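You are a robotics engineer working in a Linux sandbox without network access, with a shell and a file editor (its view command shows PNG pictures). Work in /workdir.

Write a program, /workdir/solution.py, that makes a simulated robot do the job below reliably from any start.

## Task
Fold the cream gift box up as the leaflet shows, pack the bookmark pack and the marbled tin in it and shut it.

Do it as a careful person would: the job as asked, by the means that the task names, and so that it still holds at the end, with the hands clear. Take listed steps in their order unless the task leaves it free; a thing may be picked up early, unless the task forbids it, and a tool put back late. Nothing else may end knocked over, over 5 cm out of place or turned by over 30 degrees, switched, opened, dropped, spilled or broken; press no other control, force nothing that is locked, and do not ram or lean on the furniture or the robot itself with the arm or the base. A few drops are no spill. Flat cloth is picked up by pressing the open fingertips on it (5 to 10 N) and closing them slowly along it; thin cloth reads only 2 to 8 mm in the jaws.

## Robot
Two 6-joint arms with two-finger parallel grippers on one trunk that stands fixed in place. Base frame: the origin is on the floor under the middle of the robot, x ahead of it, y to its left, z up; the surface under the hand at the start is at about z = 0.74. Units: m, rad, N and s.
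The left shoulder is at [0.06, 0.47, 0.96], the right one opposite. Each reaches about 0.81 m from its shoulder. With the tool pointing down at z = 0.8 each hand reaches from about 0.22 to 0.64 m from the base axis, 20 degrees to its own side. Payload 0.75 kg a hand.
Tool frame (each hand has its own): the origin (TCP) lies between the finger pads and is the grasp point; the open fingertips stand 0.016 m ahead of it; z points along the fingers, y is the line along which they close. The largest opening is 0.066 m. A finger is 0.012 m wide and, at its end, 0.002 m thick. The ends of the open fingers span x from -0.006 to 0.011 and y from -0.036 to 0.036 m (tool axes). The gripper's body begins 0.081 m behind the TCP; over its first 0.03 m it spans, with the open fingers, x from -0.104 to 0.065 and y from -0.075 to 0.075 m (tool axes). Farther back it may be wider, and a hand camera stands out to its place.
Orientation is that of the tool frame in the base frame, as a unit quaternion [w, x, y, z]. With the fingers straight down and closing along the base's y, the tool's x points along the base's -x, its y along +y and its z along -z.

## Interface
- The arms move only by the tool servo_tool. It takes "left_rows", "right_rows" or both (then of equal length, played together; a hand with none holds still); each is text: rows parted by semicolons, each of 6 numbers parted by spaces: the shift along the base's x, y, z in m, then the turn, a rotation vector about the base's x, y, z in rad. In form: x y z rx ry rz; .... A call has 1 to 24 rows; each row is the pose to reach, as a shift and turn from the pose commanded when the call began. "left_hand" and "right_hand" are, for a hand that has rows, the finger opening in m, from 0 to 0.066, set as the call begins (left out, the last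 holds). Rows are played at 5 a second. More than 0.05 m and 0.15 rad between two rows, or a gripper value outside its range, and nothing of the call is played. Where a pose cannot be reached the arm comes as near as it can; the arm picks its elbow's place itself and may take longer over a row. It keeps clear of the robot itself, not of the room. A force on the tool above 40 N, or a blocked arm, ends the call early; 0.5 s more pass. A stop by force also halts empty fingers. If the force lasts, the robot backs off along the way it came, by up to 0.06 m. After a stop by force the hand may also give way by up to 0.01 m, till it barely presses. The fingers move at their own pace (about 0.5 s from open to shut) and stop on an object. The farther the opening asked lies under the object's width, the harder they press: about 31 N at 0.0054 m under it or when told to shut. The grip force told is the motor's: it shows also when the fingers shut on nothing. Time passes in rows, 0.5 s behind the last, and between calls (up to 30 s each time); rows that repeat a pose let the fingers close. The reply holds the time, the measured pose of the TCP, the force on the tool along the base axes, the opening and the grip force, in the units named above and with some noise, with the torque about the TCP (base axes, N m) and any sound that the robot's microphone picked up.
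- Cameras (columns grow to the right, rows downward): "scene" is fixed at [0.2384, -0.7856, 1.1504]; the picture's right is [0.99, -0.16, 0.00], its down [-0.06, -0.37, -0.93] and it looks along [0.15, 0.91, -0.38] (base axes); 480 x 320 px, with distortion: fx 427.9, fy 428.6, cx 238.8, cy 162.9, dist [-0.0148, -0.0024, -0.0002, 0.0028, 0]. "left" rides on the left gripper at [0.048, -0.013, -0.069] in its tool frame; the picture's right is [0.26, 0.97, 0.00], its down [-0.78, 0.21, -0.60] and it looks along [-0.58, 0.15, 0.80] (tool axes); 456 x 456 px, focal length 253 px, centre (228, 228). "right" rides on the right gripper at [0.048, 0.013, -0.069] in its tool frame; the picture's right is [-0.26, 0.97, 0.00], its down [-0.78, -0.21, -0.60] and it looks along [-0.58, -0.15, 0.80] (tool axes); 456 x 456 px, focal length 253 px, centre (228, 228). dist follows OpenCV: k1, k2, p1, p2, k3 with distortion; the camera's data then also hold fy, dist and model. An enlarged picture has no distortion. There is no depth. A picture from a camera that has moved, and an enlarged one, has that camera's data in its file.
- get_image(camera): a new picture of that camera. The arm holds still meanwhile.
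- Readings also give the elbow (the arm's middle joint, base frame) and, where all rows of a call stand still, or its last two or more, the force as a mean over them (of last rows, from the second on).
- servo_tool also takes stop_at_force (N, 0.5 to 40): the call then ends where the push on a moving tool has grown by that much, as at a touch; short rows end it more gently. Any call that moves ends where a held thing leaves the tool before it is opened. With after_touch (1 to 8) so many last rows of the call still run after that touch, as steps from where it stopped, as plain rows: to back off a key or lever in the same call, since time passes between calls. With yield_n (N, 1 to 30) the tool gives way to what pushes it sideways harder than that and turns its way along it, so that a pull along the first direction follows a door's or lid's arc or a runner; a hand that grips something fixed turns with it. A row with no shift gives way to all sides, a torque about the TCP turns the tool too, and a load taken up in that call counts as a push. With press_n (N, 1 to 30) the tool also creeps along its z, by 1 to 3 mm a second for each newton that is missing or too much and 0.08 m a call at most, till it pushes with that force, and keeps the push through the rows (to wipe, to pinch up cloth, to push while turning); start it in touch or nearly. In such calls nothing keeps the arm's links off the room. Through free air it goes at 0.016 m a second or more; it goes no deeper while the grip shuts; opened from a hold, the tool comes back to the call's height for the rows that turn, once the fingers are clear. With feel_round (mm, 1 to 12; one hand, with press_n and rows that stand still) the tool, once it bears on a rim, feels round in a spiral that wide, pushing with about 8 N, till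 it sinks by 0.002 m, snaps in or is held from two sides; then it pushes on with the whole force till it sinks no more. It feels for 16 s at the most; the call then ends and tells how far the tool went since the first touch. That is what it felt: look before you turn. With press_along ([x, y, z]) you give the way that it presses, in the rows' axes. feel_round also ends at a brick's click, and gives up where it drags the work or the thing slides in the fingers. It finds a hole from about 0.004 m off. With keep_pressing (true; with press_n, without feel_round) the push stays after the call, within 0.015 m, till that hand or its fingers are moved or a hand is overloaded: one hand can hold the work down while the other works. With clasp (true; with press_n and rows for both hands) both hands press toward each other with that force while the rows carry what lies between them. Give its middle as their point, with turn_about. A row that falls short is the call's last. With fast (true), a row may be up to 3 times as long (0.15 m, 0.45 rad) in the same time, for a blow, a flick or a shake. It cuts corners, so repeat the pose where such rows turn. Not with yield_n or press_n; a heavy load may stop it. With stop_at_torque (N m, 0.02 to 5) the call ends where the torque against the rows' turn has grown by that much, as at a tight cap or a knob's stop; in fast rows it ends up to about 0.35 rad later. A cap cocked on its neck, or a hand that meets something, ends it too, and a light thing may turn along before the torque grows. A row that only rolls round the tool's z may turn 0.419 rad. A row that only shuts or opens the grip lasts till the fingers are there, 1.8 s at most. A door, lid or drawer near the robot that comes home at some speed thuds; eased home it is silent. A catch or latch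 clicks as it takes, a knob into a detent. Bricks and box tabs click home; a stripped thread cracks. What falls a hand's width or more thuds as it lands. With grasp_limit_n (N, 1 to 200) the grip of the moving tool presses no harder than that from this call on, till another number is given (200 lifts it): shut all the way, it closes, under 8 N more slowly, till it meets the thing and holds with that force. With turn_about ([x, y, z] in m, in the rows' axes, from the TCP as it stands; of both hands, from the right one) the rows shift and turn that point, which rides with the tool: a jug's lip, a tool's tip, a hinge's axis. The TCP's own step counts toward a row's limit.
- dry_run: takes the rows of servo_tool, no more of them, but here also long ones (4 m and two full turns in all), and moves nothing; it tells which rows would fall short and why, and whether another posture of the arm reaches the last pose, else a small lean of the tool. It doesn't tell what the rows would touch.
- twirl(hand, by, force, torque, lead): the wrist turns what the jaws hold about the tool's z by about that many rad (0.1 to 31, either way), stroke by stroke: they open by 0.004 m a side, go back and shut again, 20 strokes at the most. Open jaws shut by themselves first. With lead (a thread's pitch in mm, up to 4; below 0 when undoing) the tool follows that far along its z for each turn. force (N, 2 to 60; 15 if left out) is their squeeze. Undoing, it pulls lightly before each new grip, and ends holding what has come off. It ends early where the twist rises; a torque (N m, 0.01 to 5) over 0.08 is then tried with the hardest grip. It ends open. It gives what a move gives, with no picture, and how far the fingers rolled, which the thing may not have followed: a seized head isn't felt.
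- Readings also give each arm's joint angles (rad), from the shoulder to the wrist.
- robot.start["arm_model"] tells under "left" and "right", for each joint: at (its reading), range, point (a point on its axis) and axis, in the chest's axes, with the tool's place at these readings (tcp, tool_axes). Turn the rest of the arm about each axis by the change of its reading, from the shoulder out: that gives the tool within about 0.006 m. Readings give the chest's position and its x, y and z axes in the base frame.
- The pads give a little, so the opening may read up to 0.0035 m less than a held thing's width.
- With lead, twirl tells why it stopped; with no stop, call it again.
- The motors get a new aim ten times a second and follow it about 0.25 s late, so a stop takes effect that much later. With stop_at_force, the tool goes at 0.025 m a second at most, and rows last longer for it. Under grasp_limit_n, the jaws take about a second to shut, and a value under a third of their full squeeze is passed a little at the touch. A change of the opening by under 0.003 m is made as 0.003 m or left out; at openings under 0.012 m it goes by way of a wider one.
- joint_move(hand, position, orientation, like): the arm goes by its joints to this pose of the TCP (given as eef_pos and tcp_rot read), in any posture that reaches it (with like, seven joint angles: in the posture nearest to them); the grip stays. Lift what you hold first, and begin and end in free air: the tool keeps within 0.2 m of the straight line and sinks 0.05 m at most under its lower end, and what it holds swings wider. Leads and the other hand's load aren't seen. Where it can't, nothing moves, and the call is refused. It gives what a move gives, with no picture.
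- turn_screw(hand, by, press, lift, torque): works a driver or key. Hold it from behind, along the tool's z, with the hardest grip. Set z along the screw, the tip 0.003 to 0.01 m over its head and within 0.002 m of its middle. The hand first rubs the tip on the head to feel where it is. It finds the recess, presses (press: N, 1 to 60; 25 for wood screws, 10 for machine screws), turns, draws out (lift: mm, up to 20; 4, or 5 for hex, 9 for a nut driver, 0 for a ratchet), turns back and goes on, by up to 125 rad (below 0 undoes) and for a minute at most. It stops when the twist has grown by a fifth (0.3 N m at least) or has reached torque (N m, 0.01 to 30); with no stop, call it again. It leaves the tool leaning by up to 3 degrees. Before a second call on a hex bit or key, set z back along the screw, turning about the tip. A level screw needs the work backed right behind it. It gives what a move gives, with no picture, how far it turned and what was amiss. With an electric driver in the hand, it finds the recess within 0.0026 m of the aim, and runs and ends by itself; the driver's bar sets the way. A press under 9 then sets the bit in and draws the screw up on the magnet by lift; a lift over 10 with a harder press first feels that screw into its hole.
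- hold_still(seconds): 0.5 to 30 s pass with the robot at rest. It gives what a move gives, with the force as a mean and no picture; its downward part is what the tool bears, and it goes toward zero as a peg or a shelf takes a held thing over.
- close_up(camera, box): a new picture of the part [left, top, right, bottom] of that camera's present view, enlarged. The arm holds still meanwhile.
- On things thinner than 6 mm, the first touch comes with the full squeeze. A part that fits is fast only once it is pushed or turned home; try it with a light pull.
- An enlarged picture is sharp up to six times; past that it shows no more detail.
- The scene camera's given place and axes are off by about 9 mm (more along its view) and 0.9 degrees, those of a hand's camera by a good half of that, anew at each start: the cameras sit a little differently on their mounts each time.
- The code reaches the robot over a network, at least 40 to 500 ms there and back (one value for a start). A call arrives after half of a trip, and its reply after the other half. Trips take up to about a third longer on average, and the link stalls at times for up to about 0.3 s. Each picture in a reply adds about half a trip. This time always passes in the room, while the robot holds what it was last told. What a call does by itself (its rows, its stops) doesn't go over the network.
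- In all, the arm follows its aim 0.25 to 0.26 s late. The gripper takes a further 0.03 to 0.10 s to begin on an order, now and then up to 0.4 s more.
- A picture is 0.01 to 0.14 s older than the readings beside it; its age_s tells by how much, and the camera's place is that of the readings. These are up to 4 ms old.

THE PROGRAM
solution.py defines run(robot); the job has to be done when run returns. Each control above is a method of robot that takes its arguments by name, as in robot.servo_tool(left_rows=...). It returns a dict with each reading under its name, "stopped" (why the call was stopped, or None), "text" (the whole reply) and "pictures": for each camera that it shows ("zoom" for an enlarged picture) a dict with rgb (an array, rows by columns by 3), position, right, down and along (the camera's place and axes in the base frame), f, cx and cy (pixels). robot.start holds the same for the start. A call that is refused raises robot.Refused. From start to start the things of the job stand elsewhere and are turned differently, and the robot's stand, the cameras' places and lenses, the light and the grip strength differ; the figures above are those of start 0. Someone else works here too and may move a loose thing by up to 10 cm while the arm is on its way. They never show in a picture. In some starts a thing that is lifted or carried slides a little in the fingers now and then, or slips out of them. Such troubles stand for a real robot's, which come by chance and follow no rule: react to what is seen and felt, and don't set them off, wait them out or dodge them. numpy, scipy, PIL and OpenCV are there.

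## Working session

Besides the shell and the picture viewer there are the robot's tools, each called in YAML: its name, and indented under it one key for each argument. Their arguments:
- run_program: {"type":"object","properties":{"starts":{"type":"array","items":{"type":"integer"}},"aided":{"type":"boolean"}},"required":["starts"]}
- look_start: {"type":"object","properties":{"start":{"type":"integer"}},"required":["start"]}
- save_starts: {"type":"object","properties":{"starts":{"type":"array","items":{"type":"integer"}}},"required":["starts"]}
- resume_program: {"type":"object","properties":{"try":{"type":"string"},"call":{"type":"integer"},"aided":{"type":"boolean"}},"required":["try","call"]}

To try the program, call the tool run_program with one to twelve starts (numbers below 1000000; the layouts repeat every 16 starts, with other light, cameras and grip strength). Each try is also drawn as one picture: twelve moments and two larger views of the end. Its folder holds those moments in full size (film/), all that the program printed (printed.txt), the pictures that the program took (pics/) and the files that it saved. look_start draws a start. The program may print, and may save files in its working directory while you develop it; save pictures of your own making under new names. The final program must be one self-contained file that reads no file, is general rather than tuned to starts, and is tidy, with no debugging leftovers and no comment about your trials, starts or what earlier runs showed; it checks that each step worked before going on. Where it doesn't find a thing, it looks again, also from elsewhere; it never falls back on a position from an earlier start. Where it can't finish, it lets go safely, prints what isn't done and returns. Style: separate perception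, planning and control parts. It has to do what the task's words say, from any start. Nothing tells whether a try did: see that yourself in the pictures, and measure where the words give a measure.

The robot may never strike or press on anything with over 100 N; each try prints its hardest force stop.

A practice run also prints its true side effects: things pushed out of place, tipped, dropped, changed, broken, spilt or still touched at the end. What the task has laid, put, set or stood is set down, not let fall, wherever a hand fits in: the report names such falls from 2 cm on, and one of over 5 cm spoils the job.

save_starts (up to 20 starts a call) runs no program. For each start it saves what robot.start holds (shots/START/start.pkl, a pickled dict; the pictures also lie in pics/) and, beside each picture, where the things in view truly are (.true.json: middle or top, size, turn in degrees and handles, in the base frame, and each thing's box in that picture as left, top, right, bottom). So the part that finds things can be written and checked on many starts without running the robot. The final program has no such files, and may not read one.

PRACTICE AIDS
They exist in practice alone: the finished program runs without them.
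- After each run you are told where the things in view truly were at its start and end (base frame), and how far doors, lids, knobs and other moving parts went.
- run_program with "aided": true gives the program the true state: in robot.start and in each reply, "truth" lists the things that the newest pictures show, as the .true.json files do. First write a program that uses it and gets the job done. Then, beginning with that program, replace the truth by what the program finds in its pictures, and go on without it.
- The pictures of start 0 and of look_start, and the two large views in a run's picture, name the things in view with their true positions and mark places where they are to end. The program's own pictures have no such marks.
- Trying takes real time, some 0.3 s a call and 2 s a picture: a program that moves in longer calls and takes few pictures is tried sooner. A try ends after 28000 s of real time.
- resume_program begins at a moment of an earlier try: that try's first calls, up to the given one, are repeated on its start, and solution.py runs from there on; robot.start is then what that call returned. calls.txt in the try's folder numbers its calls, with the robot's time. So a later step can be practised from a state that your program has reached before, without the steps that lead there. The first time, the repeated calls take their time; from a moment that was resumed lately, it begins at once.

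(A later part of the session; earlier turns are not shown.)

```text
STOP 670 row 2 (right hand):  40 N (the readings are from after the stop); 
Trouble: stopped in row 2 (right hand): the force on the tool passed its limit at 40 N (the readings are from after the stop); the commanded pose is now the measured one @670
ROLL 697 [48, 41, 7] [45, 48, 3]
STOP 722 row 2 (right hand):  52 N (the readings are from after the stop); 
Trouble: stopped in row 2 (right hand): the force on the tool passed its limit at 52 N (the readings are from after the stop); the commanded pose is now the measured one @722
FAILED 7 lock the front wall @ 732  ri=48 in=3 ns=81 nfe=85 nbe=86 fs=84 fbe=88

start 100: the program ran to its end; ended at 1614 s after 675 calls; force stops 2, the hardest at 40 N; side effects: none; picture: runs/077_start100/film.png
truly, at the start (base frame, m): cream gift box middle [0.434, 0.026, 0.741], turned -26.0 degrees; bookmark pack middle [0.569, -0.234, 0.749], turned 89.0 degrees; cream gift box inside top [0.435, 0.028, 0.743], turned -26.0 degrees; marbled tin middle [0.411, -0.24, 0.75], turned -14.0 degrees; cream gift box inner wall middle [0.371, -0.103, 0.741], turned to 0.0 degrees (shut 90.0, open 0.0); cream gift box right front ear middle [0.497, -0.107, 0.741], turned to -0.0 degrees (shut 90.0, open 0.0); cream gift box wall top middle [0.383, -0.079, 0.741], turned to -0.0 degrees (shut 90.0, open 0.0); cream gift box left side middle [0.331, 0.077, 0.741], turned to 0.0 degrees (shut 90.0, open 0.0); cream gift box left front ear middle [0.29, -0.006, 0.741], turned to -0.0 degrees (shut 90.0, open 0.0); cream gift box front wall middle [0.395, -0.055, 0.741], turned to -0.0 degrees (shut 90.0, open 0.0); cream gift box left back ear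 middle [0.37, 0.157, 0.741], turned to 0.0 degrees (shut 90.0, open 0.0); cream gift box back wall middle [0.474, 0.107, 0.741], turned to -0.0 degrees (shut 90.0, open 0.0); cream gift box right side middle [0.538, -0.024, 0.741], turned to 0.0 degrees (shut 90.0, open 0.0); cream gift box left lid wing middle [0.418, 0.232, 0.741], turned to 0.0 degrees (shut 90.0, open 0.0); cream gift box lid middle [0.511, 0.184, 0.741], turned to -0.0 degrees (shut 90.0, open 0.0); cream gift box right back ear middle [0.577, 0.056, 0.741], turned to 0.0 degrees (shut 90.0, open 0.0)
truly, at the end (base frame, m): cream gift box middle [0.396, 0.071, 0.741], turned -4.0 degrees; bookmark pack middle [0.569, -0.234, 0.749], turned 89.0 degrees; cream gift box inside top [0.396, 0.073, 0.743], turned -4.0 degrees; marbled tin middle [0.411, -0.24, 0.75], turned -14.0 degrees; cream gift box left lid wing middle [0.305, 0.257, 0.742], turned to 0.5 degrees (shut 90.0, open 0.0); cream gift box lid middle [0.409, 0.246, 0.741], turned to 0.0 degrees (shut 90.0, open 0.0); cream gift box left back ear middle [0.333, 0.139, 0.768], turned to 90.5 degrees (shut 90.0, open 0.0); cream gift box lid flap middle [0.416, 0.326, 0.742], turned to 0.4 degrees (shut 90.0, open 0.0); cream gift box back wall middle [0.403, 0.161, 0.741], turned to -0.0 degrees (shut 90.0, open 0.0); cream gift box left side middle [0.302, 0.079, 0.765], turned to 82.6 degrees (shut 90.0, open 0.0); cream gift box right back ear middle [0.468, 0.129, 0.767], turned to 89.4 degrees (shut 90.0, open 0.0); cream gift box right lid wing middle [0.514, 0.241, 0.742], turned to 0.4 degrees (shut 90.0, open 0.0); cream gift box inner wall middle [0.387, -0.042, 0.786], turned to 1.3 degrees (shut 90.0, open 0.0); cream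 gift box wall top middle [0.387, -0.04, 0.759], turned to 66.8 degrees (shut 90.0, open 0.0); cream gift box left front ear middle [0.325, 0.011, 0.769], turned to 84.5 degrees (shut 90.0, open 0.0); cream gift box right side middle [0.49, 0.064, 0.765], turned to 84.3 degrees (shut 90.0, open 0.0)
truly, parts that move: cream gift box inner wall turns from 90 (shut) to 0 (open) degrees: 0 at the start, -3.9 to 14.8 on the way, 1.3 at the end; cream gift box right front ear turns from 90 (shut) to 0 (open) degrees: -0 at the start, -21.9 to 149.6 on the way, 83.6 at the end; cream gift box wall top turns from 90 (shut) to 0 (open) degrees: -0 at the start, -0.2 to 114.2 on the way, 66.8 at the end; cream gift box left side turns from 90 (shut) to 0 (open) degrees: 0 at the start, 0 to 146.9 on the way, 82.6 at the end; cream gift box left front ear turns from 90 (shut) to 0 (open) degrees: -0 at the start, -28.4 to 153.2 on the way, 84.5 at the end; cream gift box front wall turns from 90 (shut) to 0 (open) degrees: -0 at the start, -3.3 to 90.6 on the way, 17.8 at the end; cream gift box left back ear turns from 90 (shut) to 0 (open) degrees: 0 at the start, -28.3 to 161.4 on the way, 90.5 at the end; cream gift box back wall turns from 90 (shut) to 0 (open) degrees: -0 at the start, -0.6 to 4.1 on the way, -0 at the end
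0 things @0-47 t88 [434.3  21.1 -26.8] 
1 room @47-47 t88 [434.3  21.1 -26.8] 
2 ready @47-93 t184 [392.3 128.   -2.8] 
3 up @93-185 t350 [401.2 130.5  -0.4] ns=86 nfe=-12 nbe=-12 fs=84 ffe=-7 fbe=-7
4 wall @185-206 t385 [389.5 143.6  -0.7] ri=8 ns=86 nfe=-12 nbe=-12 fs=84 ffe=-7 fbe=-7
EAR INJECTED near back ear 224
5 in @206-244 t471 [386.6 147.5  -0.1] ri=8 ns=85 nbe=91 fs=84 ffe=-7 fbe=90
6 in @244-287 t562 [386.3   4.7  -1.9] ri=8 ns=86 nfe=85 nbe=90 fs=83 ffe=84 fbe=90
ROLL 290 [1, 8, 0] [1, 8, -1]
Trouble: INJECTED @311
ROLL 327 [48, 42, 30] [49, 56, 2]
Trouble: the tabs have not clicked home @360
ROLL 381 [48, 42, 30] [46, 39, -1]
Trouble: the tabs have not clicked home @415
ROLL 425 [49, 42, 30] [49, 34, 0]
Trouble: the tabs have not clicked home @457
ROLL 482 [32, 15, 3] [19, 48, 1]
STOP 506 row 1 (right hand):  40 N (the readings are from after the stop); 
Trouble: stopped in row 1 (right hand): the force on the tool passed its limit at 40 N (the readings are from after the stop); the commanded pose is now the measured one @506
ROLL 533 [23, 19, 8] [20, 63, 1]
STOP 565 row 2 (right hand):  40 N (the readings are from after the stop); 
Trouble: stopped in row 2 (right hand): the force on the tool passed its limit at 40 N (the readings are from after the stop); the commanded pose is now the measured one @565
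ROLL 592 [49, 53, 54] [19, 66, 1]
Trouble: the front wall is not between the fingers @615
ROLL 642 [50, 53, 54] [17, 66, 1]
Trouble: the front wall is not between the fingers @665
FAILED 7 lock the front wall @ 675  ri=67 ns=83 nfe=84 nbe=90 fs=84 fbe=89

start 101: the program ran to its end; ended at 1021 s after 581 calls; force stops 0; side effects: none; picture: runs/077_start101/film.png
truly, at the start (base frame, m): cream gift box middle [0.522, 0.221, 0.741], turned -16.0 degrees; bookmark pack middle [0.48, -0.01, 0.749], turned -91.0 degrees; cream gift box inside top [0.523, 0.223, 0.743], turned -16.0 degrees; marbled tin middle [0.35, 0.049, 0.75], turned -18.0 degrees; cream gift box left back ear middle [0.436, 0.339, 0.741], turned to 0.0 degrees (shut 90.0, open 0.0); cream gift box back wall middle [0.547, 0.308, 0.741], turned to -0.0 degrees (shut 90.0, open 0.0); cream gift box left lid wing middle [0.469, 0.421, 0.741], turned to 0.0 degrees (shut 90.0, open 0.0); cream gift box left side middle [0.411, 0.252, 0.741], turned to 0.0 degrees (shut 90.0, open 0.0); cream gift box lid middle [0.569, 0.39, 0.741], turned to -0.0 degrees (shut 90.0, open 0.0); cream gift box lid flap middle [0.591, 0.468, 0.741], turned to 0.0 degrees (shut 90.0, open 0.0); cream gift box left front ear middle [0.387, 0.163, 0.741], turned to -0.0 degrees (shut 90.0, open 0.0); cream gift box right back ear middle [0.657, 0.277, 0.741], turned to 0.0 degrees (shut 90.0, open 0.0); cream gift box front wall middle [0.498, 0.134, 0.741], turned to -0.0 degrees (shut 90.0, open 0.0); cream gift box right lid wing middle [0.671, 0.365, 0.741], turned to 0.0 degrees (shut 90.0, open 0.0); cream gift box right side middle [0.633, 0.191, 0.741], turned to 0.0 degrees (shut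 90.0, open 0.0); cream gift box wall top middle [0.491, 0.109, 0.741], turned to -0.0 degrees (shut 90.0, open 0.0)
truly, at the end (base frame, m): cream gift box middle [0.373, 0.009, 0.741], turned -10.0 degrees; bookmark pack middle [0.34, 0.018, 0.752], turned -10.0 degrees; cream gift box inside top [0.373, 0.01, 0.743], turned -10.0 degrees; cream gift box left back ear middle [0.321, 0.083, 0.764], turned to 89.5 degrees (shut 90.0, open 0.0); cream gift box wall top middle [0.362, -0.054, 0.789], turned to 87.3 degrees (shut 90.0, open 0.0); cream gift box back wall middle [0.385, 0.075, 0.765], turned to 87.5 degrees (shut 90.0, open 0.0); cream gift box front wall middle [0.361, -0.057, 0.765], turned to 89.5 degrees (shut 90.0, open 0.0); cream gift box inner wall middle [0.362, -0.051, 0.766], turned to 93.0 degrees (shut 90.0, open 0.0); cream gift box lid flap middle [0.363, -0.046, 0.763], turned to 83.0 degrees (shut 90.0, open 0.0); cream gift box left lid wing middle [0.288, 0.029, 0.768], turned to 90.7 degrees (shut 90.0, open 0.0); cream gift box right back ear middle [0.448, 0.06, 0.764], turned to 89.5 degrees (shut 90.0, open 0.0); cream gift box lid middle [0.374, 0.016, 0.785], turned to 95.3 degrees (shut 90.0, open 0.0); cream gift box left side middle [0.283, 0.025, 0.765], turned to 91.2 degrees (shut 90.0, open 0.0); cream gift box right side middle [0.462, -0.007, 0.765], turned to 91.4 degrees (shut 90.0, open 0.0); cream gift box right lid wing middle [0.458, -0.001, 0.768], turned to 94.2 degrees (shut 90.0, open 0.0)
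truly, parts that move: cream gift box left back ear turns from 90 (shut) to 0 (open) degrees: 0 at the start, -14.6 to 163.8 on the way, 89.5 at the end; cream gift box back wall turns from 90 (shut) to 0 (open) degrees: -0 at the start, -1.3 to 90.5 on the way, 87.5 at the end; cream gift box left lid wing turns from 90 (shut) to 0 (open) degrees: 0 at the start, 0 to 162.7 on the way, 90.7 at the end; cream gift box left side turns from 90 (shut) to 0 (open) degrees: 0 at the start, 0 to 141.4 on the way, 91.2 at the end; cream gift box lid turns from 90 (shut) to 0 (open) degrees: -0 at the start, -0.2 to 95.3 on the way, 95.3 at the end; cream gift box lid flap turns from 90 (shut) to 0 (open) degrees: 0 at the start, 0 to 107.3 on the way, 83 at the end; cream gift box left front ear turns from 90 (shut) to 0 (open) degrees: -0 at the start, -14.6 to 155.1 on the way, 89.6 at the end; cream gift box right back ear turns from 90 (shut) to 0 (open) degrees: 0 at the start, -34.1 to 158.5 on the way, 89.5 at the end
0 things @0-48 t77 [526.3 217.7 -15.8] 
1 room @48-70 t118 [526.3 217.7 -15.8] 
2 ready @70-107 t181 [406.9 152.2  -1.8] 
3 up @107-197 t316 [414.2 161.9  -2. ] ns=81 fs=86 ffe=-15 fbe=-15
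4 wall @197-209 t333 [411.7 166.1  -2.1] ri=8 ns=81 fs=86 ffe=-15 fbe=-15
EAR INJECTED far back ear 246
5 in @209-254 t418 [386.   19.3  -8.5] ri=8 ns=82 nbe=92 fs=86 ffe=-15 fbe=88
6 in @254-288 t483 [386.4  16.4  -8.7] ri=8 ns=83 nfe=85 nbe=92 fs=83 ffe=82 fbe=88
ROLL 291 [3, 8, -1] [0, 8, -1]
Trouble: INJECTED @313
ROLL 329 [49, 45, 31] [50, 56, 26]
7 wall @288-358 t648 [383.5  31.2  -9.4] fr=90 ri=80 in=99 ns=91 nfe=90 nbe=89 fs=92 ffe=90 fbe=88
8 up @358-456 t812 [375.3   8.2 -10.4] fr=90 ri=80 in=99 fl=51 ns=91 nbe=89 nw=96 fs=92 fbe=87 fw=96
9 wall @456-472 t841 [375.8   7.7  -9.9] fr=90 ri=80 in=99 fl=49 ns=91 nfe=90 nbe=90 nw=91 fs=92 ffe=90 fbe=88
10 pack @472-494 t872 [376.4  10.  -10.1] fr=90 ri=80 in=99 ba=39 fl=49 ns=91 nfe=90 nbe=90 nw=91 ffe=90 fbe=88
Trouble: the box does not show @513
11 tin @494-540 t944 [376.9   9.6 -10.1] fr=90 ri=80 in=99 fl=49 nfe=90 nbe=90 nw=91 fs=92 ffe=90 fbe=88 fw=96
12 box @540-579 t1011 [376.5  10.1 -10.3] fr=90 ri=87 in=93 ba=88 li=95 fl=83 ns=91 nfe=90 nw=91 fs=91 ffe=90 fw=94

start 102: the program ran to its end; ended at 1521 s after 424 calls; force stops 0; side effects: none; picture: runs/077_start102/film.png
truly, at the start (base frame, m): cream gift box middle [0.478, 0.05, 0.741], turned -28.0 degrees; bookmark pack middle [0.583, -0.241, 0.749], turned 134.0 degrees; cream gift box inside top [0.479, 0.051, 0.743], turned -28.0 degrees; marbled tin middle [0.423, -0.223, 0.75], turned -40.0 degrees; cream gift box left side middle [0.376, 0.104, 0.741], turned to 0.0 degrees (shut 90.0, open 0.0); cream gift box left front ear middle [0.333, 0.022, 0.742], turned to 0.0 degrees (shut 90.0, open 0.0); cream gift box left back ear middle [0.419, 0.183, 0.741], turned to 0.0 degrees (shut 90.0, open 0.0); cream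 gift box front wall middle [0.435, -0.03, 0.742], turned to 0.0 degrees (shut 90.0, open 0.0); cream gift box wall top middle [0.423, -0.054, 0.742], turned to -0.0 degrees (shut 90.0, open 0.0); cream gift box inner wall middle [0.41, -0.077, 0.742], turned to -0.0 degrees (shut 90.0, open 0.0); cream gift box back wall middle [0.52, 0.129, 0.741], turned to 0.0 degrees (shut 90.0, open 0.0); cream gift box left lid wing middle [0.47, 0.256, 0.741], turned to 0.0 degrees (shut 90.0, open 0.0); cream gift box right front ear middle [0.536, -0.086, 0.741], turned to -0.0 degrees (shut 90.0, open 0.0); cream gift box lid middle [0.56, 0.204, 0.741], turned to 0.0 degrees (shut 90.0, open 0.0); cream gift box right side middle [0.58, -0.005, 0.741], turned to -0.0 degrees (shut 90.0, open 0.0); cream gift box right back ear middle [0.622, 0.075, 0.741], turned to 0.0 degrees (shut 90.0, open 0.0)
truly, at the end (base frame, m): cream gift box middle [0.035, -0.31, 0.074], turned 114.0 degrees; bookmark pack middle [0.584, -0.241, 0.749], turned 135.0 degrees; marbled tin middle [0.375, -0.244, 0.75], turned -19.0 degrees
truly, parts that move: cream gift box left side turns from 90 (shut) to 0 (open) degrees: 0 at the start, 0 to 142.7 on the way, 82.5 at the end; cream gift box left front ear turns from 90 (shut) to 0 (open) degrees: 0 at the start, -18.4 to 152.1 on the way, 82.9 at the end; cream gift box left back ear turns from 90 (shut) to 0 (open) degrees: 0 at the start, -18.4 to 161.1 on the way, 86.9 at the end; cream gift box front wall turns from 90 (shut) to 0 (open) degrees: 0 at the start, -0.2 to 36.5 on the way, 32.6 at the end; cream gift box wall top turns from 90 (shut) to 0 (open) degrees: -0 at the start, -0.1 to 39.1 on the way, 38.3 at the end;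 cream gift box inner wall turns from 90 (shut) to 0 (open) degrees: -0 at the start, -1.4 to 16.1 on the way, 12.7 at the end; cream gift box back wall turns from 90 (shut) to 0 (open) degrees: 0 at the start, -0.5 to 9.8 on the way, 5.7 at the end; cream gift box left lid wing turns from 90 (shut) to 0 (open) degrees: 0 at the start, 0 to 0.5 on the way, 0.4 at the end
0 things @0-48 t77 [482.4  47.9 -28.4] 
1 room @48-48 t77 [482.4  47.9 -28.4] 
2 ready @48-106 t174 [390.9 126.2  -1.6] 
3 up @106-211 t327 [391.9 131.5  -3.2] ns=82 nfe=-6 nbe=-6 fs=86 ffe=-15 fbe=-15
4 wall @211-223 t345 [391.5 134.7  -3.6] ri=8 ns=82 nfe=-6 nbe=-6 fs=86 ffe=-15 fbe=-15
5 in @223-256 t408 [389.4 134.3  -3.7] ri=8 ns=83 nbe=89 fs=83 ffe=-15 fbe=88
EAR INJECTED near front ear 283
6 in @256-305 t491 [386.1  -3.2  -4.1] ri=8 ns=83 nfe=84 nbe=89 fs=81 ffe=82 fbe=88
ROLL 308 [5, 11, 1] [1, 8, -1]
Trouble: INJECTED @319
Trouble: the box cannot be made out @338
Trouble: the box cannot be made out @352
Trouble: the box cannot be made out @366
Trouble: the box cannot be made out @380
Trouble: the box cannot be made out @394
Trouble: the box cannot be made out @408
Trouble: the box cannot be made out @422
FAILED 7 lock the front wall @ 424

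start 103: the program ran to its end; ended at 1349 s after 645 calls; force stops 1, the hardest at 40 N; side effects: none; picture: runs/077_start103/film.png
truly, at the start (base frame, m): cream gift box middle [0.532, 0.281, 0.741], turned -23.0 degrees; bookmark pack middle [0.537, -0.024, 0.749], turned -117.0 degrees; cream gift box inside top [0.533, 0.283, 0.743], turned -23.0 degrees; marbled tin middle [0.352, 0.087, 0.75], turned -172.0 degrees; cream gift box left back ear middle [0.462, 0.409, 0.741], turned to 0.0 degrees (shut 90.0, open 0.0); cream gift box left side middle [0.426, 0.327, 0.741], turned to 0.0 degrees (shut 90.0, open 0.0); cream gift box left lid wing middle [0.507, 0.486, 0.741], turned to 0.0 degrees (shut 90.0, open 0.0); cream gift box inner wall middle [0.475, 0.149, 0.741], turned to -0.0 degrees (shut 90.0, open 0.0); cream gift box back wall middle [0.568, 0.364, 0.741], turned to -0.0 degrees (shut 90.0, open 0.0); cream gift box left front ear middle [0.39, 0.242, 0.741], turned to -0.0 degrees (shut 90.0, open 0.0); cream gift box wall top middle [0.486, 0.174, 0.741], turned to -0.0 degrees (shut 90.0, open 0.0); cream gift box lid middle [0.601, 0.442, 0.741], turned to -0.0 degrees (shut 90.0, open 0.0); cream gift box front wall middle [0.496, 0.198, 0.741], turned to -0.0 degrees (shut 90.0, open 0.0); cream gift box lid flap middle [0.633, 0.516, 0.741], turned to 0.0 degrees (shut 90.0, open 0.0); cream gift box right front ear middle [0.601, 0.151, 0.741], turned to -0.0 degrees (shut 90.0, open 0.0); cream gift box right back ear middle [0.673, 0.318, 0.741], turned to 0.0 degrees (shut 90.0, open 0.0)
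truly, at the end (base frame, m): cream gift box middle [0.393, 0.037, 0.741], turned -6.0 degrees; cream gift box inside top [0.393, 0.039, 0.743], turned -6.0 degrees; cream gift box left back ear middle [0.334, 0.107, 0.765], turned to 89.6 degrees (shut 90.0, open 0.0); cream gift box back wall middle [0.399, 0.104, 0.765], turned to 87.3 degrees (shut 90.0, open 0.0); cream gift box right back ear middle [0.464, 0.094, 0.765], turned to 89.5 degrees (shut 90.0, open 0.0); cream gift box lid middle [0.393, 0.044, 0.788], turned to 93.3 degrees (shut 90.0, open 0.0); cream gift box left lid wing middle [0.306, 0.05, 0.77], turned to 89.1 degrees (shut 90.0, open 0.0); cream gift box left side middle [0.301, 0.046, 0.765], turned to 89.3 degrees (shut 90.0, open 0.0); cream gift box wall top middle [0.386, -0.026, 0.789], turned to 82.3 degrees (shut 90.0, open 0.0); cream gift box front wall middle [0.386, -0.029, 0.765], turned to 89.4 degrees (shut 90.0, open 0.0); cream gift box inner wall middle [0.387, -0.022, 0.766], turned to 96.7 degrees (shut 90.0, open 0.0); cream gift box lid flap middle [0.387, -0.018, 0.768], turned to 86.3 degrees (shut 90.0, open 0.0); cream gift box right lid wing middle [0.478, 0.033, 0.77], turned to 94.0 degrees (shut 90.0, open 0.0); cream gift box right front ear middle [0.449, -0.032, 0.765], turned to 89.6 degrees (shut 90.0, open 0.0); cream gift box right side middle [0.484, 0.028, 0.765], turned to 89.3 degrees (shut 90.0, open 0.0)
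truly, parts that move: cream gift box left back ear turns from 90 (shut) to 0 (open) degrees: 0 at the start, -17.5 to 163 on the way, 89.6 at the end; cream gift box left side turns from 90 (shut) to 0 (open) degrees: 0 at the start, 0 to 142.4 on the way, 89.3 at the end; cream gift box left lid wing turns from 90 (shut) to 0 (open) degrees: 0 at the start, 0 to 163.1 on the way, 89.1 at the end; cream gift box inner wall turns from 90 (shut) to 0 (open) degrees: -0 at the start, -1.4 to 111.5 on the way, 96.7 at the end; cream gift box back wall turns from 90 (shut) to 0 (open) degrees: -0 at the start, -5.6 to 90.6 on the way, 87.3 at the end; cream gift box left front ear turns from 90 (shut) to 0 (open) degrees: -0 at the start, -17.5 to 150.8 on the way, 89.6 at the end; cream gift box wall top turns from 90 (shut) to 0 (open) degrees: -0 at the start, -0.2 to 97.2 on the way, 82.3 at the end; cream gift box lid turns from 90 (shut) to 0 (open) degrees: -0 at the start, -0.2 to 93.3 on the way, 93.3 at the end
0 things @0-48 t92 [522.5 283.6 -22.8] 
1 room @48-67 t136 [522.5 283.6 -22.8] 
2 ready @67-116 t236 [394.4 134.3  -3.1] 
STOP 188 row 2 (left hand):  40 N (the readings are from after the stop); 
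Trouble: stopped in row 2 (left hand): the force on the tool passed its limit at 40 N (the readings are from after the stop); the commanded pose is now the measured one @188
Trouble: the box has moved @201
3 up @116-236 t444 [386.  138.9  -3.5] ns=82 nfe=-5 nbe=-5 fs=82
4 wall @236-248 t466 [382.1 140.4  -3.3] ri=8 ns=82 nfe=-5 nbe=-5 fs=82
5 in @248-279 t539 [382.3 144.6  -3.4] ri=8 ns=83 nbe=92 fs=82 fbe=90
EAR INJECTED far front ear 317
6 in @279-325 t633 [389.1   2.2  -3.4] ri=8 ns=80 nfe=84 nbe=91 fs=82 ffe=84 fbe=89
ROLL 328 [1, 8, 0] [1, 8, -1]
Trouble: INJECTED @343
ROLL 356 [89, 80, 98] [51, 17, 3]
Trouble: the tabs have not clicked home @393
ROLL 414 [45, 27, 7] [48, 16, 3]
7 wall @325-454 t978 [395.1  43.2  -4.6] fr=90 ri=80 in=99 ns=89 nfe=90 nbe=89 fs=89 ffe=90 fbe=86
8 up @454-552 t1169 [384.7  36.9  -4.8] fr=90 ri=80 fl=44 ns=89 nfe=90 nbe=89 nw=96 fs=89 fbe=86 fw=96
9 wall @552-568 t1203 [386.9  37.3  -4.7] fr=90 ri=80 in=99 fl=44 ns=89 nfe=90 nbe=89 nw=89 fs=89 ffe=90 fbe=89
10 pack @568-590 t1242 [387.5  37.   -4.5] fr=90 ri=80 in=99 ba=35 fl=44 ns=89 nfe=90 nbe=89 nw=89 ffe=90 fw=96
11 tin @590-612 t1279 [388.2  37.8  -4.2] fr=90 ri=80 in=99 fl=44 ns=89 nfe=90 nbe=89 nw=89 fs=89 ffe=90 fbe=89
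12 box @612-643 t1338 [387.2  40.8  -4.8] fr=89 ri=82 in=97 ba=87 li=93 fl=86 ns=89 nfe=90 nbe=90 nw=89 ffe=90 fbe=90

start 104: the program ran to its end; ended at 1180 s after 636 calls; force stops 0; side effects: none; picture: runs/077_start104/film.png
truly, at the start (base frame, m): cream gift box middle [0.39, -0.01, 0.741], turned -25.0 degrees; bookmark pack middle [0.311, -0.255, 0.749], turned 165.0 degrees; cream gift box inside top [0.391, -0.008, 0.743], turned -25.0 degrees; marbled tin middle [0.498, -0.228, 0.75], turned -101.0 degrees; cream gift box left back ear middle [0.324, 0.12, 0.741], turned to 0.0 degrees (shut 90.0, open 0.0); cream gift box left side middle [0.286, 0.039, 0.741], turned to 0.0 degrees (shut 90.0, open 0.0); cream gift box back wall middle [0.428, 0.072, 0.741], turned to -0.0 degrees (shut 90.0, open 0.0); cream gift box left lid wing middle [0.371, 0.196, 0.741], turned to 0.0 degrees (shut 90.0, open 0.0); cream gift box lid middle [0.464, 0.149, 0.741], turned to -0.0 degrees (shut 90.0, open 0.0); cream gift box left front ear middle [0.247, -0.045, 0.741], turned to -0.0 degrees (shut 90.0, open 0.0); cream gift box front wall middle [0.352, -0.092, 0.741], turned to -0.0 degrees (shut 90.0, open 0.0); cream gift box right back ear middle [0.532, 0.023, 0.741], turned to 0.0 degrees (shut 90.0, open 0.0); cream gift box wall top middle [0.34, -0.116, 0.741], turned to -0.0 degrees (shut 90.0, open 0.0); cream gift box lid flap middle [0.498, 0.222, 0.741], turned to 0.0 degrees (shut 90.0, open 0.0); cream gift box right side middle [0.494, -0.058, 0.741], turned to 0.0 degrees (shut 90.0, open 0.0); cream gift box inner wall middle [0.329, -0.14, 0.741], turned to 0.0 degrees (shut 90.0, open 0.0)
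truly, at the end (base frame, m): cream gift box middle [0.396, 0.004, 0.741], turned 3.0 degrees; bookmark pack middle [0.366, 0.002, 0.752], turned 4.0 degrees; cream gift box inside top [0.396, 0.006, 0.743], turned 3.0 degrees; cream gift box left back ear middle [0.329, 0.064, 0.765], turned to 90.0 degrees (shut 90.0, open 0.0); cream gift box back wall middle [0.393, 0.072, 0.765], turned to 87.6 degrees (shut 90.0, open 0.0); cream gift box wall top middle [0.399, -0.059, 0.789], turned to 83.9 degrees (shut 90.0, open 0.0); cream gift box front wall middle [0.4, -0.063, 0.765], turned to 89.4 degrees (shut 90.0, open 0.0); cream gift box right back ear middle [0.459, 0.07, 0.765], turned to 90.0 degrees (shut 90.0, open 0.0); cream gift box inner wall middle [0.399, -0.055, 0.766], turned to 95.2 degrees (shut 90.0, open 0.0); cream gift box lid flap middle [0.399, -0.051, 0.764], turned to 84.5 degrees (shut 90.0, open 0.0); cream gift box lid middle [0.396, 0.011, 0.786], turned to 95.1 degrees (shut 90.0, open 0.0); cream gift box left lid wing middle [0.309, 0.005, 0.768], turned to 88.1 degrees (shut 90.0, open 0.0); cream gift box left side middle [0.305, 0.0, 0.765], turned to 89.7 degrees (shut 90.0, open 0.0); cream gift box right lid wing middle [0.481, 0.013, 0.768], turned to 97.5 degrees (shut 90.0, open 0.0); cream gift box right side middle [0.488, 0.008, 0.765], turned to 89.7 degrees (shut 90.0, open 0.0)
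truly, parts that move: cream gift box left back ear turns from 90 (shut) to 0 (open) degrees: 0 at the start, -17 to 162.1 on the way, 90 at the end; cream gift box left side turns from 90 (shut) to 0 (open) degrees: 0 at the start, 0 to 142.2 on the way, 89.7 at the end; cream gift box back wall turns from 90 (shut) to 0 (open) degrees: -0 at the start, -3.5 to 90.6 on the way, 87.6 at the end; cream gift box left lid wing turns from 90 (shut) to 0 (open) degrees: 0 at the start, 0 to 162.4 on the way, 88.1 at the end; cream gift box lid turns from 90 (shut) to 0 (open) degrees: -0 at the start, -0.1 to 95.1 on the way, 95.1 at the end; cream gift box left front ear turns from 90 (shut) to 0 (open) degrees: -0 at the start, -17.1 to 152.6 on the way, 89.6 at the end; cream gift box front wall turns from 90 (shut) to 0 (open) degrees: -0 at the start, -0.3 to 91 on the way, 89.4 at the end; cream gift box right back ear turns from 90 (shut) to 0 (open) degrees: 0 at the start, -16.8 to 159.1 on the way, 90 at the end
0 things @0-47 t80 [391.1  -5.2 -24.8] 
1 room @47-47 t80 [391.1  -5.2 -24.8] 
2 ready @47-84 t151 [395.4 131.5  -1.8] 
3 up @84-179 t297 [393.9 132.8  -0.4] ns=82 nbe=-5 fs=83 ffe=-4 fbe=-4
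4 wall @179-194 t320 [389.9 143.3  -0.8] ri=7 ns=82 nfe=-5 nbe=-5 fs=83 ffe=-4 fbe=-4
EAR INJECTED near back ear 210
5 in @194-231 t391 [387.2 145.6  -1. ] ri=7 ns=81 nbe=90 fs=83 ffe=-4 fbe=88
6 in @231-272 t467 [388.4   3.3  -1.3] ri=7 ns=83 nfe=84 nbe=90 fs=81 ffe=82 fbe=88
ROLL 275 [2, 8, 0] [1, 7, -1]
Trouble: INJECTED @291
ROLL 307 [46, 41, 30] [47, 34, 8]
Trouble: the tabs have not clicked home @340
ROLL 361 [48, 26, 5] [44, 29, 6]
7 wall @272-402 t779 [388.1  43.3  -1.6] fr=90 ri=80 in=99 ns=89 nfe=90 nbe=85 fs=89 ffe=90 fbe=83
8 up @402-518 t976 [394.1  10.4   2.4] fr=90 ri=80 fl=58 ns=89 nfe=90 nbe=85 nw=96 fs=89 fbe=83 fw=99
9 wall @518-534 t1006 [398.6   9.    3. ] fr=90 ri=80 in=99 fl=52 ns=89 nfe=90 nbe=89 nw=88 fs=89 ffe=90 fbe=88
Trouble: the bookmark pack is not in the hand @545
10 pack @534-573 t1069 [398.6   9.7   3.2] fr=90 ri=80 in=99 ba=35 fl=52 ns=89 nfe=90 nbe=89 nw=88 fs=89 ffe=90
11 tin @573-595 t1100 [399.2  10.6   3.2] fr=90 ri=80 in=99 fl=52 ns=89 nfe=90 nbe=89 nw=88 fs=89 ffe=90 fbe=88
12 box @595-634 t1169 [398.2  10.5   3.2] fr=89 ri=84 in=95 ba=88 li=95 fl=84 ns=90 nfe=90 nw=88 fs=90 ffe=90 fw=98

start 105: the program ran to its end; ended at 1327 s after 658 calls; force stops 6, the hardest at 42 N; side effects: none; picture: runs/077_start105/film.png
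truly, at the start (base frame, m): cream gift box middle [0.414, 0.03, 0.741], turned -13.0 degrees; bookmark pack middle [0.54, -0.271, 0.749], turned -121.0 degrees; cream gift box inside top [0.415, 0.032, 0.743], turned -13.0 degrees; marbled tin middle [0.328, -0.308, 0.75], turned -54.0 degrees; cream gift box left side middle [0.302, 0.056, 0.741], turned to 0.0 degrees (shut 90.0, open 0.0); cream gift box left back ear middle [0.323, 0.144, 0.741], turned to 0.0 degrees (shut 90.0, open 0.0); cream gift box back wall middle [0.435, 0.118, 0.741], turned to -0.0 degrees (shut 90.0, open 0.0); cream gift box left front ear middle [0.282, -0.034, 0.741], turned to -0.0 degrees (shut 90.0, open 0.0); cream gift box inner wall middle [0.382, -0.11, 0.741], turned to 0.0 degrees (shut 90.0, open 0.0); cream gift box left lid wing middle [0.353, 0.227, 0.741], turned to 0.0 degrees (shut 90.0, open 0.0); cream gift box front wall middle [0.394, -0.058, 0.741], turned to -0.0 degrees (shut 90.0, open 0.0); cream gift box wall top middle [0.388, -0.084, 0.741], turned to -0.0 degrees (shut 90.0, open 0.0); cream gift box lid middle [0.454, 0.201, 0.741], turned to -0.0 degrees (shut 90.0, open 0.0); cream gift box right side middle [0.527, 0.004, 0.741], turned to 0.0 degrees (shut 90.0, open 0.0); cream gift box right back ear middle [0.547, 0.092, 0.741], turned to 0.0 degrees (shut 90.0, open 0.0); cream gift box right front ear middle [0.506, -0.086, 0.741], turned to -0.0 degrees (shut 90.0, open 0.0)
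truly, at the end (base frame, m): cream gift box middle [0.401, 0.085, 0.742], turned -6.0 degrees; bookmark pack middle [0.54, -0.271, 0.749], turned -121.0 degrees; cream gift box inside top [0.401, 0.086, 0.743], turned -6.0 degrees; marbled tin middle [0.328, -0.308, 0.75], turned -54.0 degrees; cream gift box left lid wing middle [0.316, 0.273, 0.742], turned to 0.4 degrees (shut 90.0, open 0.0); cream gift box left back ear middle [0.342, 0.157, 0.767], turned to 84.6 degrees (shut 90.0, open 0.0); cream gift box lid middle [0.42, 0.259, 0.741], turned to -0.0 degrees (shut 90.0, open 0.0); cream gift box lid flap middle [0.428, 0.339, 0.742], turned to 0.3 degrees (shut 90.0, open 0.0); cream gift box back wall middle [0.411, 0.174, 0.742], turned to -0.0 degrees (shut 90.0, open 0.0); cream gift box left side middle [0.309, 0.094, 0.765], turned to 86.0 degrees (shut 90.0, open 0.0); cream gift box right back ear middle [0.475, 0.142, 0.768], turned to 86.7 degrees (shut 90.0, open 0.0); cream gift box right lid wing middle [0.524, 0.251, 0.742], turned to 0.4 degrees (shut 90.0, open 0.0); cream gift box inner wall middle [0.392, 0.002, 0.805], turned to 1.5 degrees (shut 90.0, open 0.0); cream gift box left front ear middle [0.331, 0.026, 0.767], turned to 84.5 degrees (shut 90.0, open 0.0); cream gift box wall top middle [0.391, -0.009, 0.781], turned to 62.4 degrees (shut 90.0, open 0.0); cream gift box right side middle [0.495, 0.075, 0.765], turned to 84.0 degrees (shut 90.0, open 0.0)
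truly, parts that move: cream gift box left side turns from 90 (shut) to 0 (open) degrees: 0 at the start, 0 to 146.9 on the way, 86 at the end; cream gift box left back ear turns from 90 (shut) to 0 (open) degrees: 0 at the start, -28.5 to 159.7 on the way, 84.6 at the end; cream gift box back wall turns from 90 (shut) to 0 (open) degrees: -0 at the start, -1.9 to 0.7 on the way, -0 at the end; cream gift box left front ear turns from 90 (shut) to 0 (open) degrees: -0 at the start, -28.6 to 152.7 on the way, 84.5 at the end; cream gift box inner wall turns from 90 (shut) to 0 (open) degrees: 0 at the start, -4.8 to 14.3 on the way, 1.5 at the end; cream gift box left lid wing turns from 90 (shut) to 0 (open) degrees: 0 at the start, 0 to 0.5 on the way, 0.4 at the end; cream gift box front wall turns from 90 (shut) to 0 (open) degrees: -0 at the start, -3.2 to 91.2 on the way, 51.2 at the end; cream gift box wall top turns from 90 (shut) to 0 (open) degrees: -0 at the start, -0.2 to 108.6 on the way, 62.4 at the end
0 things @0-47 t76 [410.9  23.5 -13.8] 
1 room @47-47 t76 [410.9  23.5 -13.8] 
2 ready @47-93 t157 [388.6 117.8 -10.6] 
3 up @93-195 t307 [388.5 125.1 -11.6] ns=85 nfe=-12 nbe=-12 fs=84 ffe=-4 fbe=-4
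4 wall @195-207 t326 [385.5 134.7 -11.6] ri=9 ns=85 nfe=-12 nbe=-12 fs=83 ffe=-4 fbe=-4
EAR INJECTED far back ear 237
5 in @207-245 t399 [389.3 135.8 -12.2] ri=9 ns=84 nbe=90 fs=82 ffe=-4 fbe=88
6 in @245-292 t484 [377.2  -0.8  -3.1] ri=7 ns=83 nfe=84 nbe=90 fs=82 ffe=82 fbe=88
ROLL 295 [1, 8, 0] [0, 7, 0]
Trouble: INJECTED @315
ROLL 331 [46, 45, 11] [45, 51, 2]
STOP 354 row 2 (right hand):  42 N (the readings are from after the stop); 
Trouble: stopped in row 2 (right hand): the force on the tool passed its limit at 42 N (the readings are from after the stop); the commanded pose is now the measured one @354
ROLL 386 [51, 42, 31] [47, 51, 1]
Trouble: the front wall is not between the fingers @404
ROLL 420 [48, 36, 15] [51, 37, 0]
STOP 444 row 8 (right hand):  41 N (the readings are from after the stop); 
Trouble: stopped in row 8 (right hand): the force on the tool passed its limit at 41 N (the readings are from after the stop); the commanded pose is now the measured one @444
ROLL 471 [53, 46, 15] [48, 62, 1]
STOP 495 row 2 (right hand):  40 N (the readings are from after the stop); 
Trouble: stopped in row 2 (right hand): the force on the tool passed its limit at 40 N (the readings are from after the stop); the commanded pose is now the measured one @495
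ROLL 522 [50, 38, 26] [48, 62, 2]
STOP 546 row 2 (right hand):  40 N (the readings are from after the stop); 
Trouble: stopped in row 2 (right hand): the force on the tool passed its limit at 40 N (the readings are from after the stop); the commanded pose is now the measured one @546
ROLL 573 [51, 38, 26] [48, 62, 2]
STOP 597 row 2 (right hand):  40 N (the readings are from after the stop); 
Trouble: stopped in row 2 (right hand): the force on the tool passed its limit at 40 N (the readings are from after the stop); the commanded pose is now the measured one @597
ROLL 624 [48, 39, 27] [48, 62, 2]
STOP 648 row 2 (right hand):  40 N (the readings are from after the stop); 
Trouble: stopped in row 2 (right hand): the force on the tool passed its limit at 40 N (the readings are from after the stop); the commanded pose is now the measured one @648
FAILED 7 lock the front wall @ 658  ri=62 ns=86 nfe=84 nbe=85 fs=84 fbe=87

start 106: the program ran to its end; ended at 1486 s after 747 calls; force stops 0; side effects: none; picture: runs/077_start106/film.png
truly, at the start (base frame, m): cream gift box middle [0.504, 0.131, 0.741], turned 164.0 degrees; bookmark pack middle [0.597, -0.312, 0.749], turned -127.0 degrees; cream gift box inside top [0.504, 0.129, 0.743], turned 164.0 degrees; marbled tin middle [0.619, -0.211, 0.75], turned 50.0 degrees; cream gift box lid flap middle [0.433, -0.115, 0.741], turned to 0.0 degrees (shut 90.0, open 0.0); cream gift box right lid wing middle [0.354, -0.011, 0.741], turned to 0.0 degrees (shut 90.0, open 0.0); cream gift box lid middle [0.456, -0.037, 0.741], turned to -0.0 degrees (shut 90.0, open 0.0); cream gift box right back ear middle [0.369, 0.077, 0.741], turned to 0.0 degrees (shut 90.0, open 0.0); cream gift box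 right side middle [0.394, 0.163, 0.741], turned to 0.0 degrees (shut 90.0, open 0.0); cream gift box left lid wing middle [0.555, -0.069, 0.741], turned to 0.0 degrees (shut 90.0, open 0.0); cream gift box right front ear middle [0.42, 0.252, 0.741], turned to -0.0 degrees (shut 90.0, open 0.0); cream gift box back wall middle [0.479, 0.044, 0.741], turned to -0.0 degrees (shut 90.0, open 0.0); cream gift box front wall middle [0.53, 0.218, 0.741], turned to -0.0 degrees (shut 90.0, open 0.0); cream gift box left back ear middle [0.59, 0.013, 0.741], turned to 0.0 degrees (shut 90.0, open 0.0); cream gift box wall top middle [0.537, 0.244, 0.741], turned to -0.0 degrees (shut 90.0, open 0.0); cream gift box inner wall middle [0.544, 0.269, 0.741], turned to 0.0 degrees (shut 90.0, open 0.0)
truly, at the end (base frame, m): cream gift box middle [0.43, 0.088, 0.741], turned -3.0 degrees; bookmark pack middle [0.597, -0.312, 0.749], turned -127.0 degrees; cream gift box inside top [0.43, 0.09, 0.743], turned -3.0 degrees; marbled tin middle [0.619, -0.211, 0.75], turned 50.0 degrees; cream gift box left lid wing middle [0.334, 0.271, 0.742], turned to 0.3 degrees (shut 90.0, open 0.0); cream gift box left back ear middle [0.364, 0.154, 0.769], turned to 90.3 degrees (shut 90.0, open 0.0); cream gift box lid middle [0.438, 0.263, 0.742], turned to 0.0 degrees (shut 90.0, open 0.0); cream gift box lid flap middle [0.442, 0.344, 0.742], turned to 0.2 degrees (shut 90.0, open 0.0); cream gift box back wall middle [0.434, 0.178, 0.741], turned to 0.0 degrees (shut 90.0, open 0.0); cream gift box left side middle [0.335, 0.092, 0.765], turned to 80.1 degrees (shut 90.0, open 0.0); cream gift box right back ear middle [0.501, 0.149, 0.768], turned to 87.7 degrees (shut 90.0, open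 0.0); cream gift box right lid wing middle [0.543, 0.261, 0.742], turned to 0.3 degrees (shut 90.0, open 0.0); cream gift box left front ear middle [0.36, 0.025, 0.77], turned to 83.8 degrees (shut 90.0, open 0.0); cream gift box inner wall middle [0.425, -0.028, 0.787], turned to 11.0 degrees (shut 90.0, open 0.0); cream gift box right side middle [0.524, 0.084, 0.765], turned to 83.8 degrees (shut 90.0, open 0.0); cream gift box wall top middle [0.425, -0.024, 0.761], turned to 51.7 degrees (shut 90.0, open 0.0)
truly, parts that move: cream gift box lid flap turns from 90 (shut) to 0 (open) degrees: 0 at the start, 0 to 0.4 on the way, 0.2 at the end; cream gift box right lid wing turns from 90 (shut) to 0 (open) degrees: 0 at the start, 0 to 0.3 on the way, 0.3 at the end; cream gift box lid turns from 90 (shut) to 0 (open) degrees: -0 at the start, -0.1 to 0.9 on the way, 0 at the end; cream gift box right back ear turns from 90 (shut) to 0 (open) degrees: 0 at the start, -19.4 to 156.8 on the way, 87.7 at the end; cream gift box right side turns from 90 (shut) to 0 (open) degrees: 0 at the start, 0 to 145 on the way, 83.8 at the end; cream gift box left lid wing turns from 90 (shut) to 0 (open) degrees: 0 at the start, 0 to 0.4 on the way, 0.3 at the end; cream gift box right front ear turns from 90 (shut) to 0 (open) degrees: -0 at the start, -19.1 to 147.3 on the way, 81.3 at the end; cream gift box back wall turns from 90 (shut) to 0 (open) degrees: -0 at the start, -0.7 to 4.1 on the way, 0 at the end
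0 things @0-47 t75 [497.9 129.4 163.6] 
1 room @47-47 t75 [497.9 129.4 163.6] 
2 ready @47-133 t219 [434.8 162.7   1. ] 
3 up @133-250 t384 [416.5 175.5   1. ] ns=83 nfe=-9 nbe=-9 fs=85 ffe=-4 fbe=-4
4 wall @250-262 t400 [415.  176.5   1.1] ri=6 ns=83 nfe=-9 nbe=-9 fs=85 ffe=-4 fbe=-4
5 in @262-303 t476 [429.4  42.6   0.9] ri=7 ns=84 nbe=90 fs=84 ffe=-4 fbe=88
EAR INJECTED near front ear 335
6 in @303-355 t559 [426.9 -23.7   0.9] ri=7 ns=84 nfe=83 nbe=90 fs=81 ffe=81 fbe=87
ROLL 358 [5, 11, 1] [0, 7, -1]
Trouble: INJECTED @379
ROLL 395 [46, 54, 54] [46, 51, 12]
Trouble: the tabs have not clicked home @428
ROLL 449 [47, 41, 29] [45, 31, 9]
Trouble: the tabs have not clicked home @483
ROLL 504 [48, 42, 30] [45, 26, 9]
Trouble: the tabs have not clicked home @538
ROLL 559 [20, 21, 9] [20, 47, 11]
Trouble: the front wall is not between the fingers @589
ROLL 619 [48, 36, 24] [19, 50, 11]
Trouble: the front wall is not between the fingers @655
ROLL 671 [50, 42, 30] [19, 50, 11]
Trouble: the front wall is not between the fingers @698
ROLL 714 [21, 17, 7] [13, 43, 10]
Trouble: the front wall is not between the fingers @737
FAILED 7 lock the front wall @ 747  ri=52 in=11 ns=80 nfe=84 nbe=90 fs=84 fbe=88

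start 107: the program ran to its end; ended at 958 s after 552 calls; force stops 0; side effects: none; picture: runs/077_start107/film.png
truly, at the start (base frame, m): cream gift box middle [0.447, 0.014, 0.741], turned -18.0 degrees; bookmark pack middle [0.624, -0.247, 0.749], turned -49.0 degrees; cream gift box inside top [0.448, 0.015, 0.743], turned -18.0 degrees; marbled tin middle [0.427, -0.264, 0.75], turned 122.0 degrees; cream gift box left side middle [0.338, 0.049, 0.741], turned to 0.0 degrees (shut 90.0, open 0.0); cream gift box left back ear middle [0.366, 0.135, 0.741], turned to 0.0 degrees (shut 90.0, open 0.0); cream gift box left front ear middle [0.309, -0.038, 0.741], turned to -0.0 degrees (shut 90.0, open 0.0); cream gift box back wall middle [0.475, 0.1, 0.741], turned to -0.0 degrees (shut 90.0, open 0.0); cream gift box left lid wing middle [0.403, 0.215, 0.741], turned to 0.0 degrees (shut 90.0, open 0.0); cream gift box front wall middle [0.419, -0.072, 0.741], turned to -0.0 degrees (shut 90.0, open 0.0); cream gift box wall top middle [0.411, -0.098, 0.741], turned to -0.0 degrees (shut 90.0, open 0.0); cream gift box inner wall middle [0.403, -0.123, 0.741], turned to 0.0 degrees (shut 90.0, open 0.0); cream gift box lid middle [0.501, 0.18, 0.741], turned to -0.0 degrees (shut 90.0, open 0.0); cream gift box right side middle [0.557, -0.022, 0.741], turned to 0.0 degrees (shut 90.0, open 0.0); cream gift box right back ear middle [0.584, 0.063, 0.741], turned to 0.0 degrees (shut 90.0, open 0.0); cream gift box lid flap middle [0.526, 0.257, 0.741], turned to 0.0 degrees (shut 90.0, open 0.0)
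truly, at the end (base frame, m): cream gift box middle [0.385, 0.009, 0.741], turned -3.0 degrees; cream gift box inside top [0.385, 0.01, 0.743], turned -3.0 degrees; marbled tin middle [0.416, 0.012, 0.753], turned 153.0 degrees; cream gift box left back ear middle [0.323, 0.075, 0.765], turned to 89.4 degrees (shut 90.0, open 0.0); cream gift box back wall middle [0.388, 0.076, 0.765], turned to 87.3 degrees (shut 90.0, open 0.0); cream gift box wall top middle [0.382, -0.055, 0.789], turned to 86.2 degrees (shut 90.0, open 0.0); cream gift box front wall middle [0.382, -0.058, 0.765], turned to 89.4 degrees (shut 90.0, open 0.0); cream gift box left front ear middle [0.319, -0.052, 0.765], turned to 89.6 degrees (shut 90.0, open 0.0); cream gift box inner wall middle [0.382, -0.051, 0.766], turned to 92.9 degrees (shut 90.0, open 0.0); cream gift box lid flap middle [0.382, -0.046, 0.77], turned to 87.0 degrees (shut 90.0, open 0.0); cream gift box right back ear middle [0.453, 0.069, 0.765], turned to 89.4 degrees (shut 90.0, open 0.0); cream gift box right front ear middle [0.445, -0.058, 0.765], turned to 89.6 degrees (shut 90.0, open 0.0); cream gift box lid middle [0.385, 0.016, 0.789], turned to 92.5 degrees (shut 90.0, open 0.0); cream gift box left lid wing middle [0.298, 0.017, 0.771], turned to 88.8 degrees (shut 90.0, open 0.0); cream gift box left side middle [0.293, 0.013, 0.765], turned to 89.1 degrees (shut 90.0, open 0.0); cream gift box right lid wing middle [0.471, 0.009, 0.771], turned to 94.6 degrees (shut 90.0, open 0.0)
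truly, parts that move: cream gift box left side turns from 90 (shut) to 0 (open) degrees: 0 at the start, 0 to 142.8 on the way, 89.1 at the end; cream gift box left back ear turns from 90 (shut) to 0 (open) degrees: 0 at the start, -18.6 to 162.9 on the way, 89.4 at the end; cream gift box left front ear turns from 90 (shut) to 0 (open) degrees: -0 at the start, -18.6 to 153 on the way, 89.6 at the end; cream gift box back wall turns from 90 (shut) to 0 (open) degrees: -0 at the start, -7.6 to 90.5 on the way, 87.3 at the end; cream gift box left lid wing turns from 90 (shut) to 0 (open) degrees: 0 at the start, 0 to 161.3 on the way, 88.8 at the end; cream gift box front wall turns from 90 (shut) to 0 (open) degrees: -0 at the start, -0.2 to 91.2 on the way, 89.4 at the end; cream gift box wall top turns from 90 (shut) to 0 (open) degrees: -0 at the start, -0.2 to 98.4 on the way, 86.2 at the end; cream gift box inner wall turns from 90 (shut) to 0 (open) degrees: 0 at the start, -1.2 to 106.9 on the way, 92.9 at the end
0 things @0-47 t76 [448.8  15.8 -18.1] 
1 room @47-47 t76 [448.8  15.8 -18.1] 
2 ready @47-84 t144 [402.9 131.8  -0.4] 
3 up @84-176 t279 [401.5 135.7   0. ] ns=82 nfe=-6 nbe=-6 fs=84 ffe=-7 fbe=-7
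4 wall @176-197 t307 [391.5 147.3  -1. ] ri=8 ns=82 nfe=-6 nbe=-6 fs=84 ffe=-7 fbe=-7
5 in @197-229 t370 [390.5 150.5  -0.9] ri=8 ns=83 nbe=91 fs=83 ffe=-7 fbe=88
EAR INJECTED far front ear 268
6 in @229-276 t452 [387.1   1.6  -1.6] ri=8 ns=84 nfe=84 nbe=90 fs=83 ffe=82 fbe=87
ROLL 279 [2, 8, 0] [1, 8, -1]
Trouble: INJECTED @301
ROLL 317 [48, 42, 30] [51, 56, 22]
7 wall @276-346 t618 [386.4  31.9  -2.1] fr=90 ri=80 in=99 ns=89 nfe=90 nbe=88 fs=89 ffe=90 fbe=87
8 up @346-444 t780 [385.3   9.3  -2.4] fr=90 ri=80 fl=47 ns=89 nfe=90 nbe=87 nw=96 fs=89 fbe=87 fw=96
9 wall @444-460 t810 [386.8  10.3  -1.8] fr=90 ri=80 in=99 fl=47 ns=89 nfe=90 nbe=89 nw=89 fs=89 ffe=90 fbe=88
Trouble: stopped in row 3 (right hand): the held thing left the tool; the commanded pose is now the measured one @472
10 pack @460-499 t873 [387.3  11.7  -2.3] fr=90 ri=80 in=99 ba=38 fl=47 ns=89 nfe=90 nbe=89 nw=89 ffe=90 fbe=88
11 tin @499-519 t899 [386.5  11.3  -2.1] fr=90 ri=80 in=99 ba=38 fl=47 nfe=90 nw=89 fs=89 ffe=90 fbe=88 fw=96
12 box @519-550 t948 [386.1  12.5  -2.8] fr=89 ri=86 in=93 ba=87 li=92 fl=87 ns=89 nfe=90 nbe=89 nw=89 ffe=90 fw=95
```

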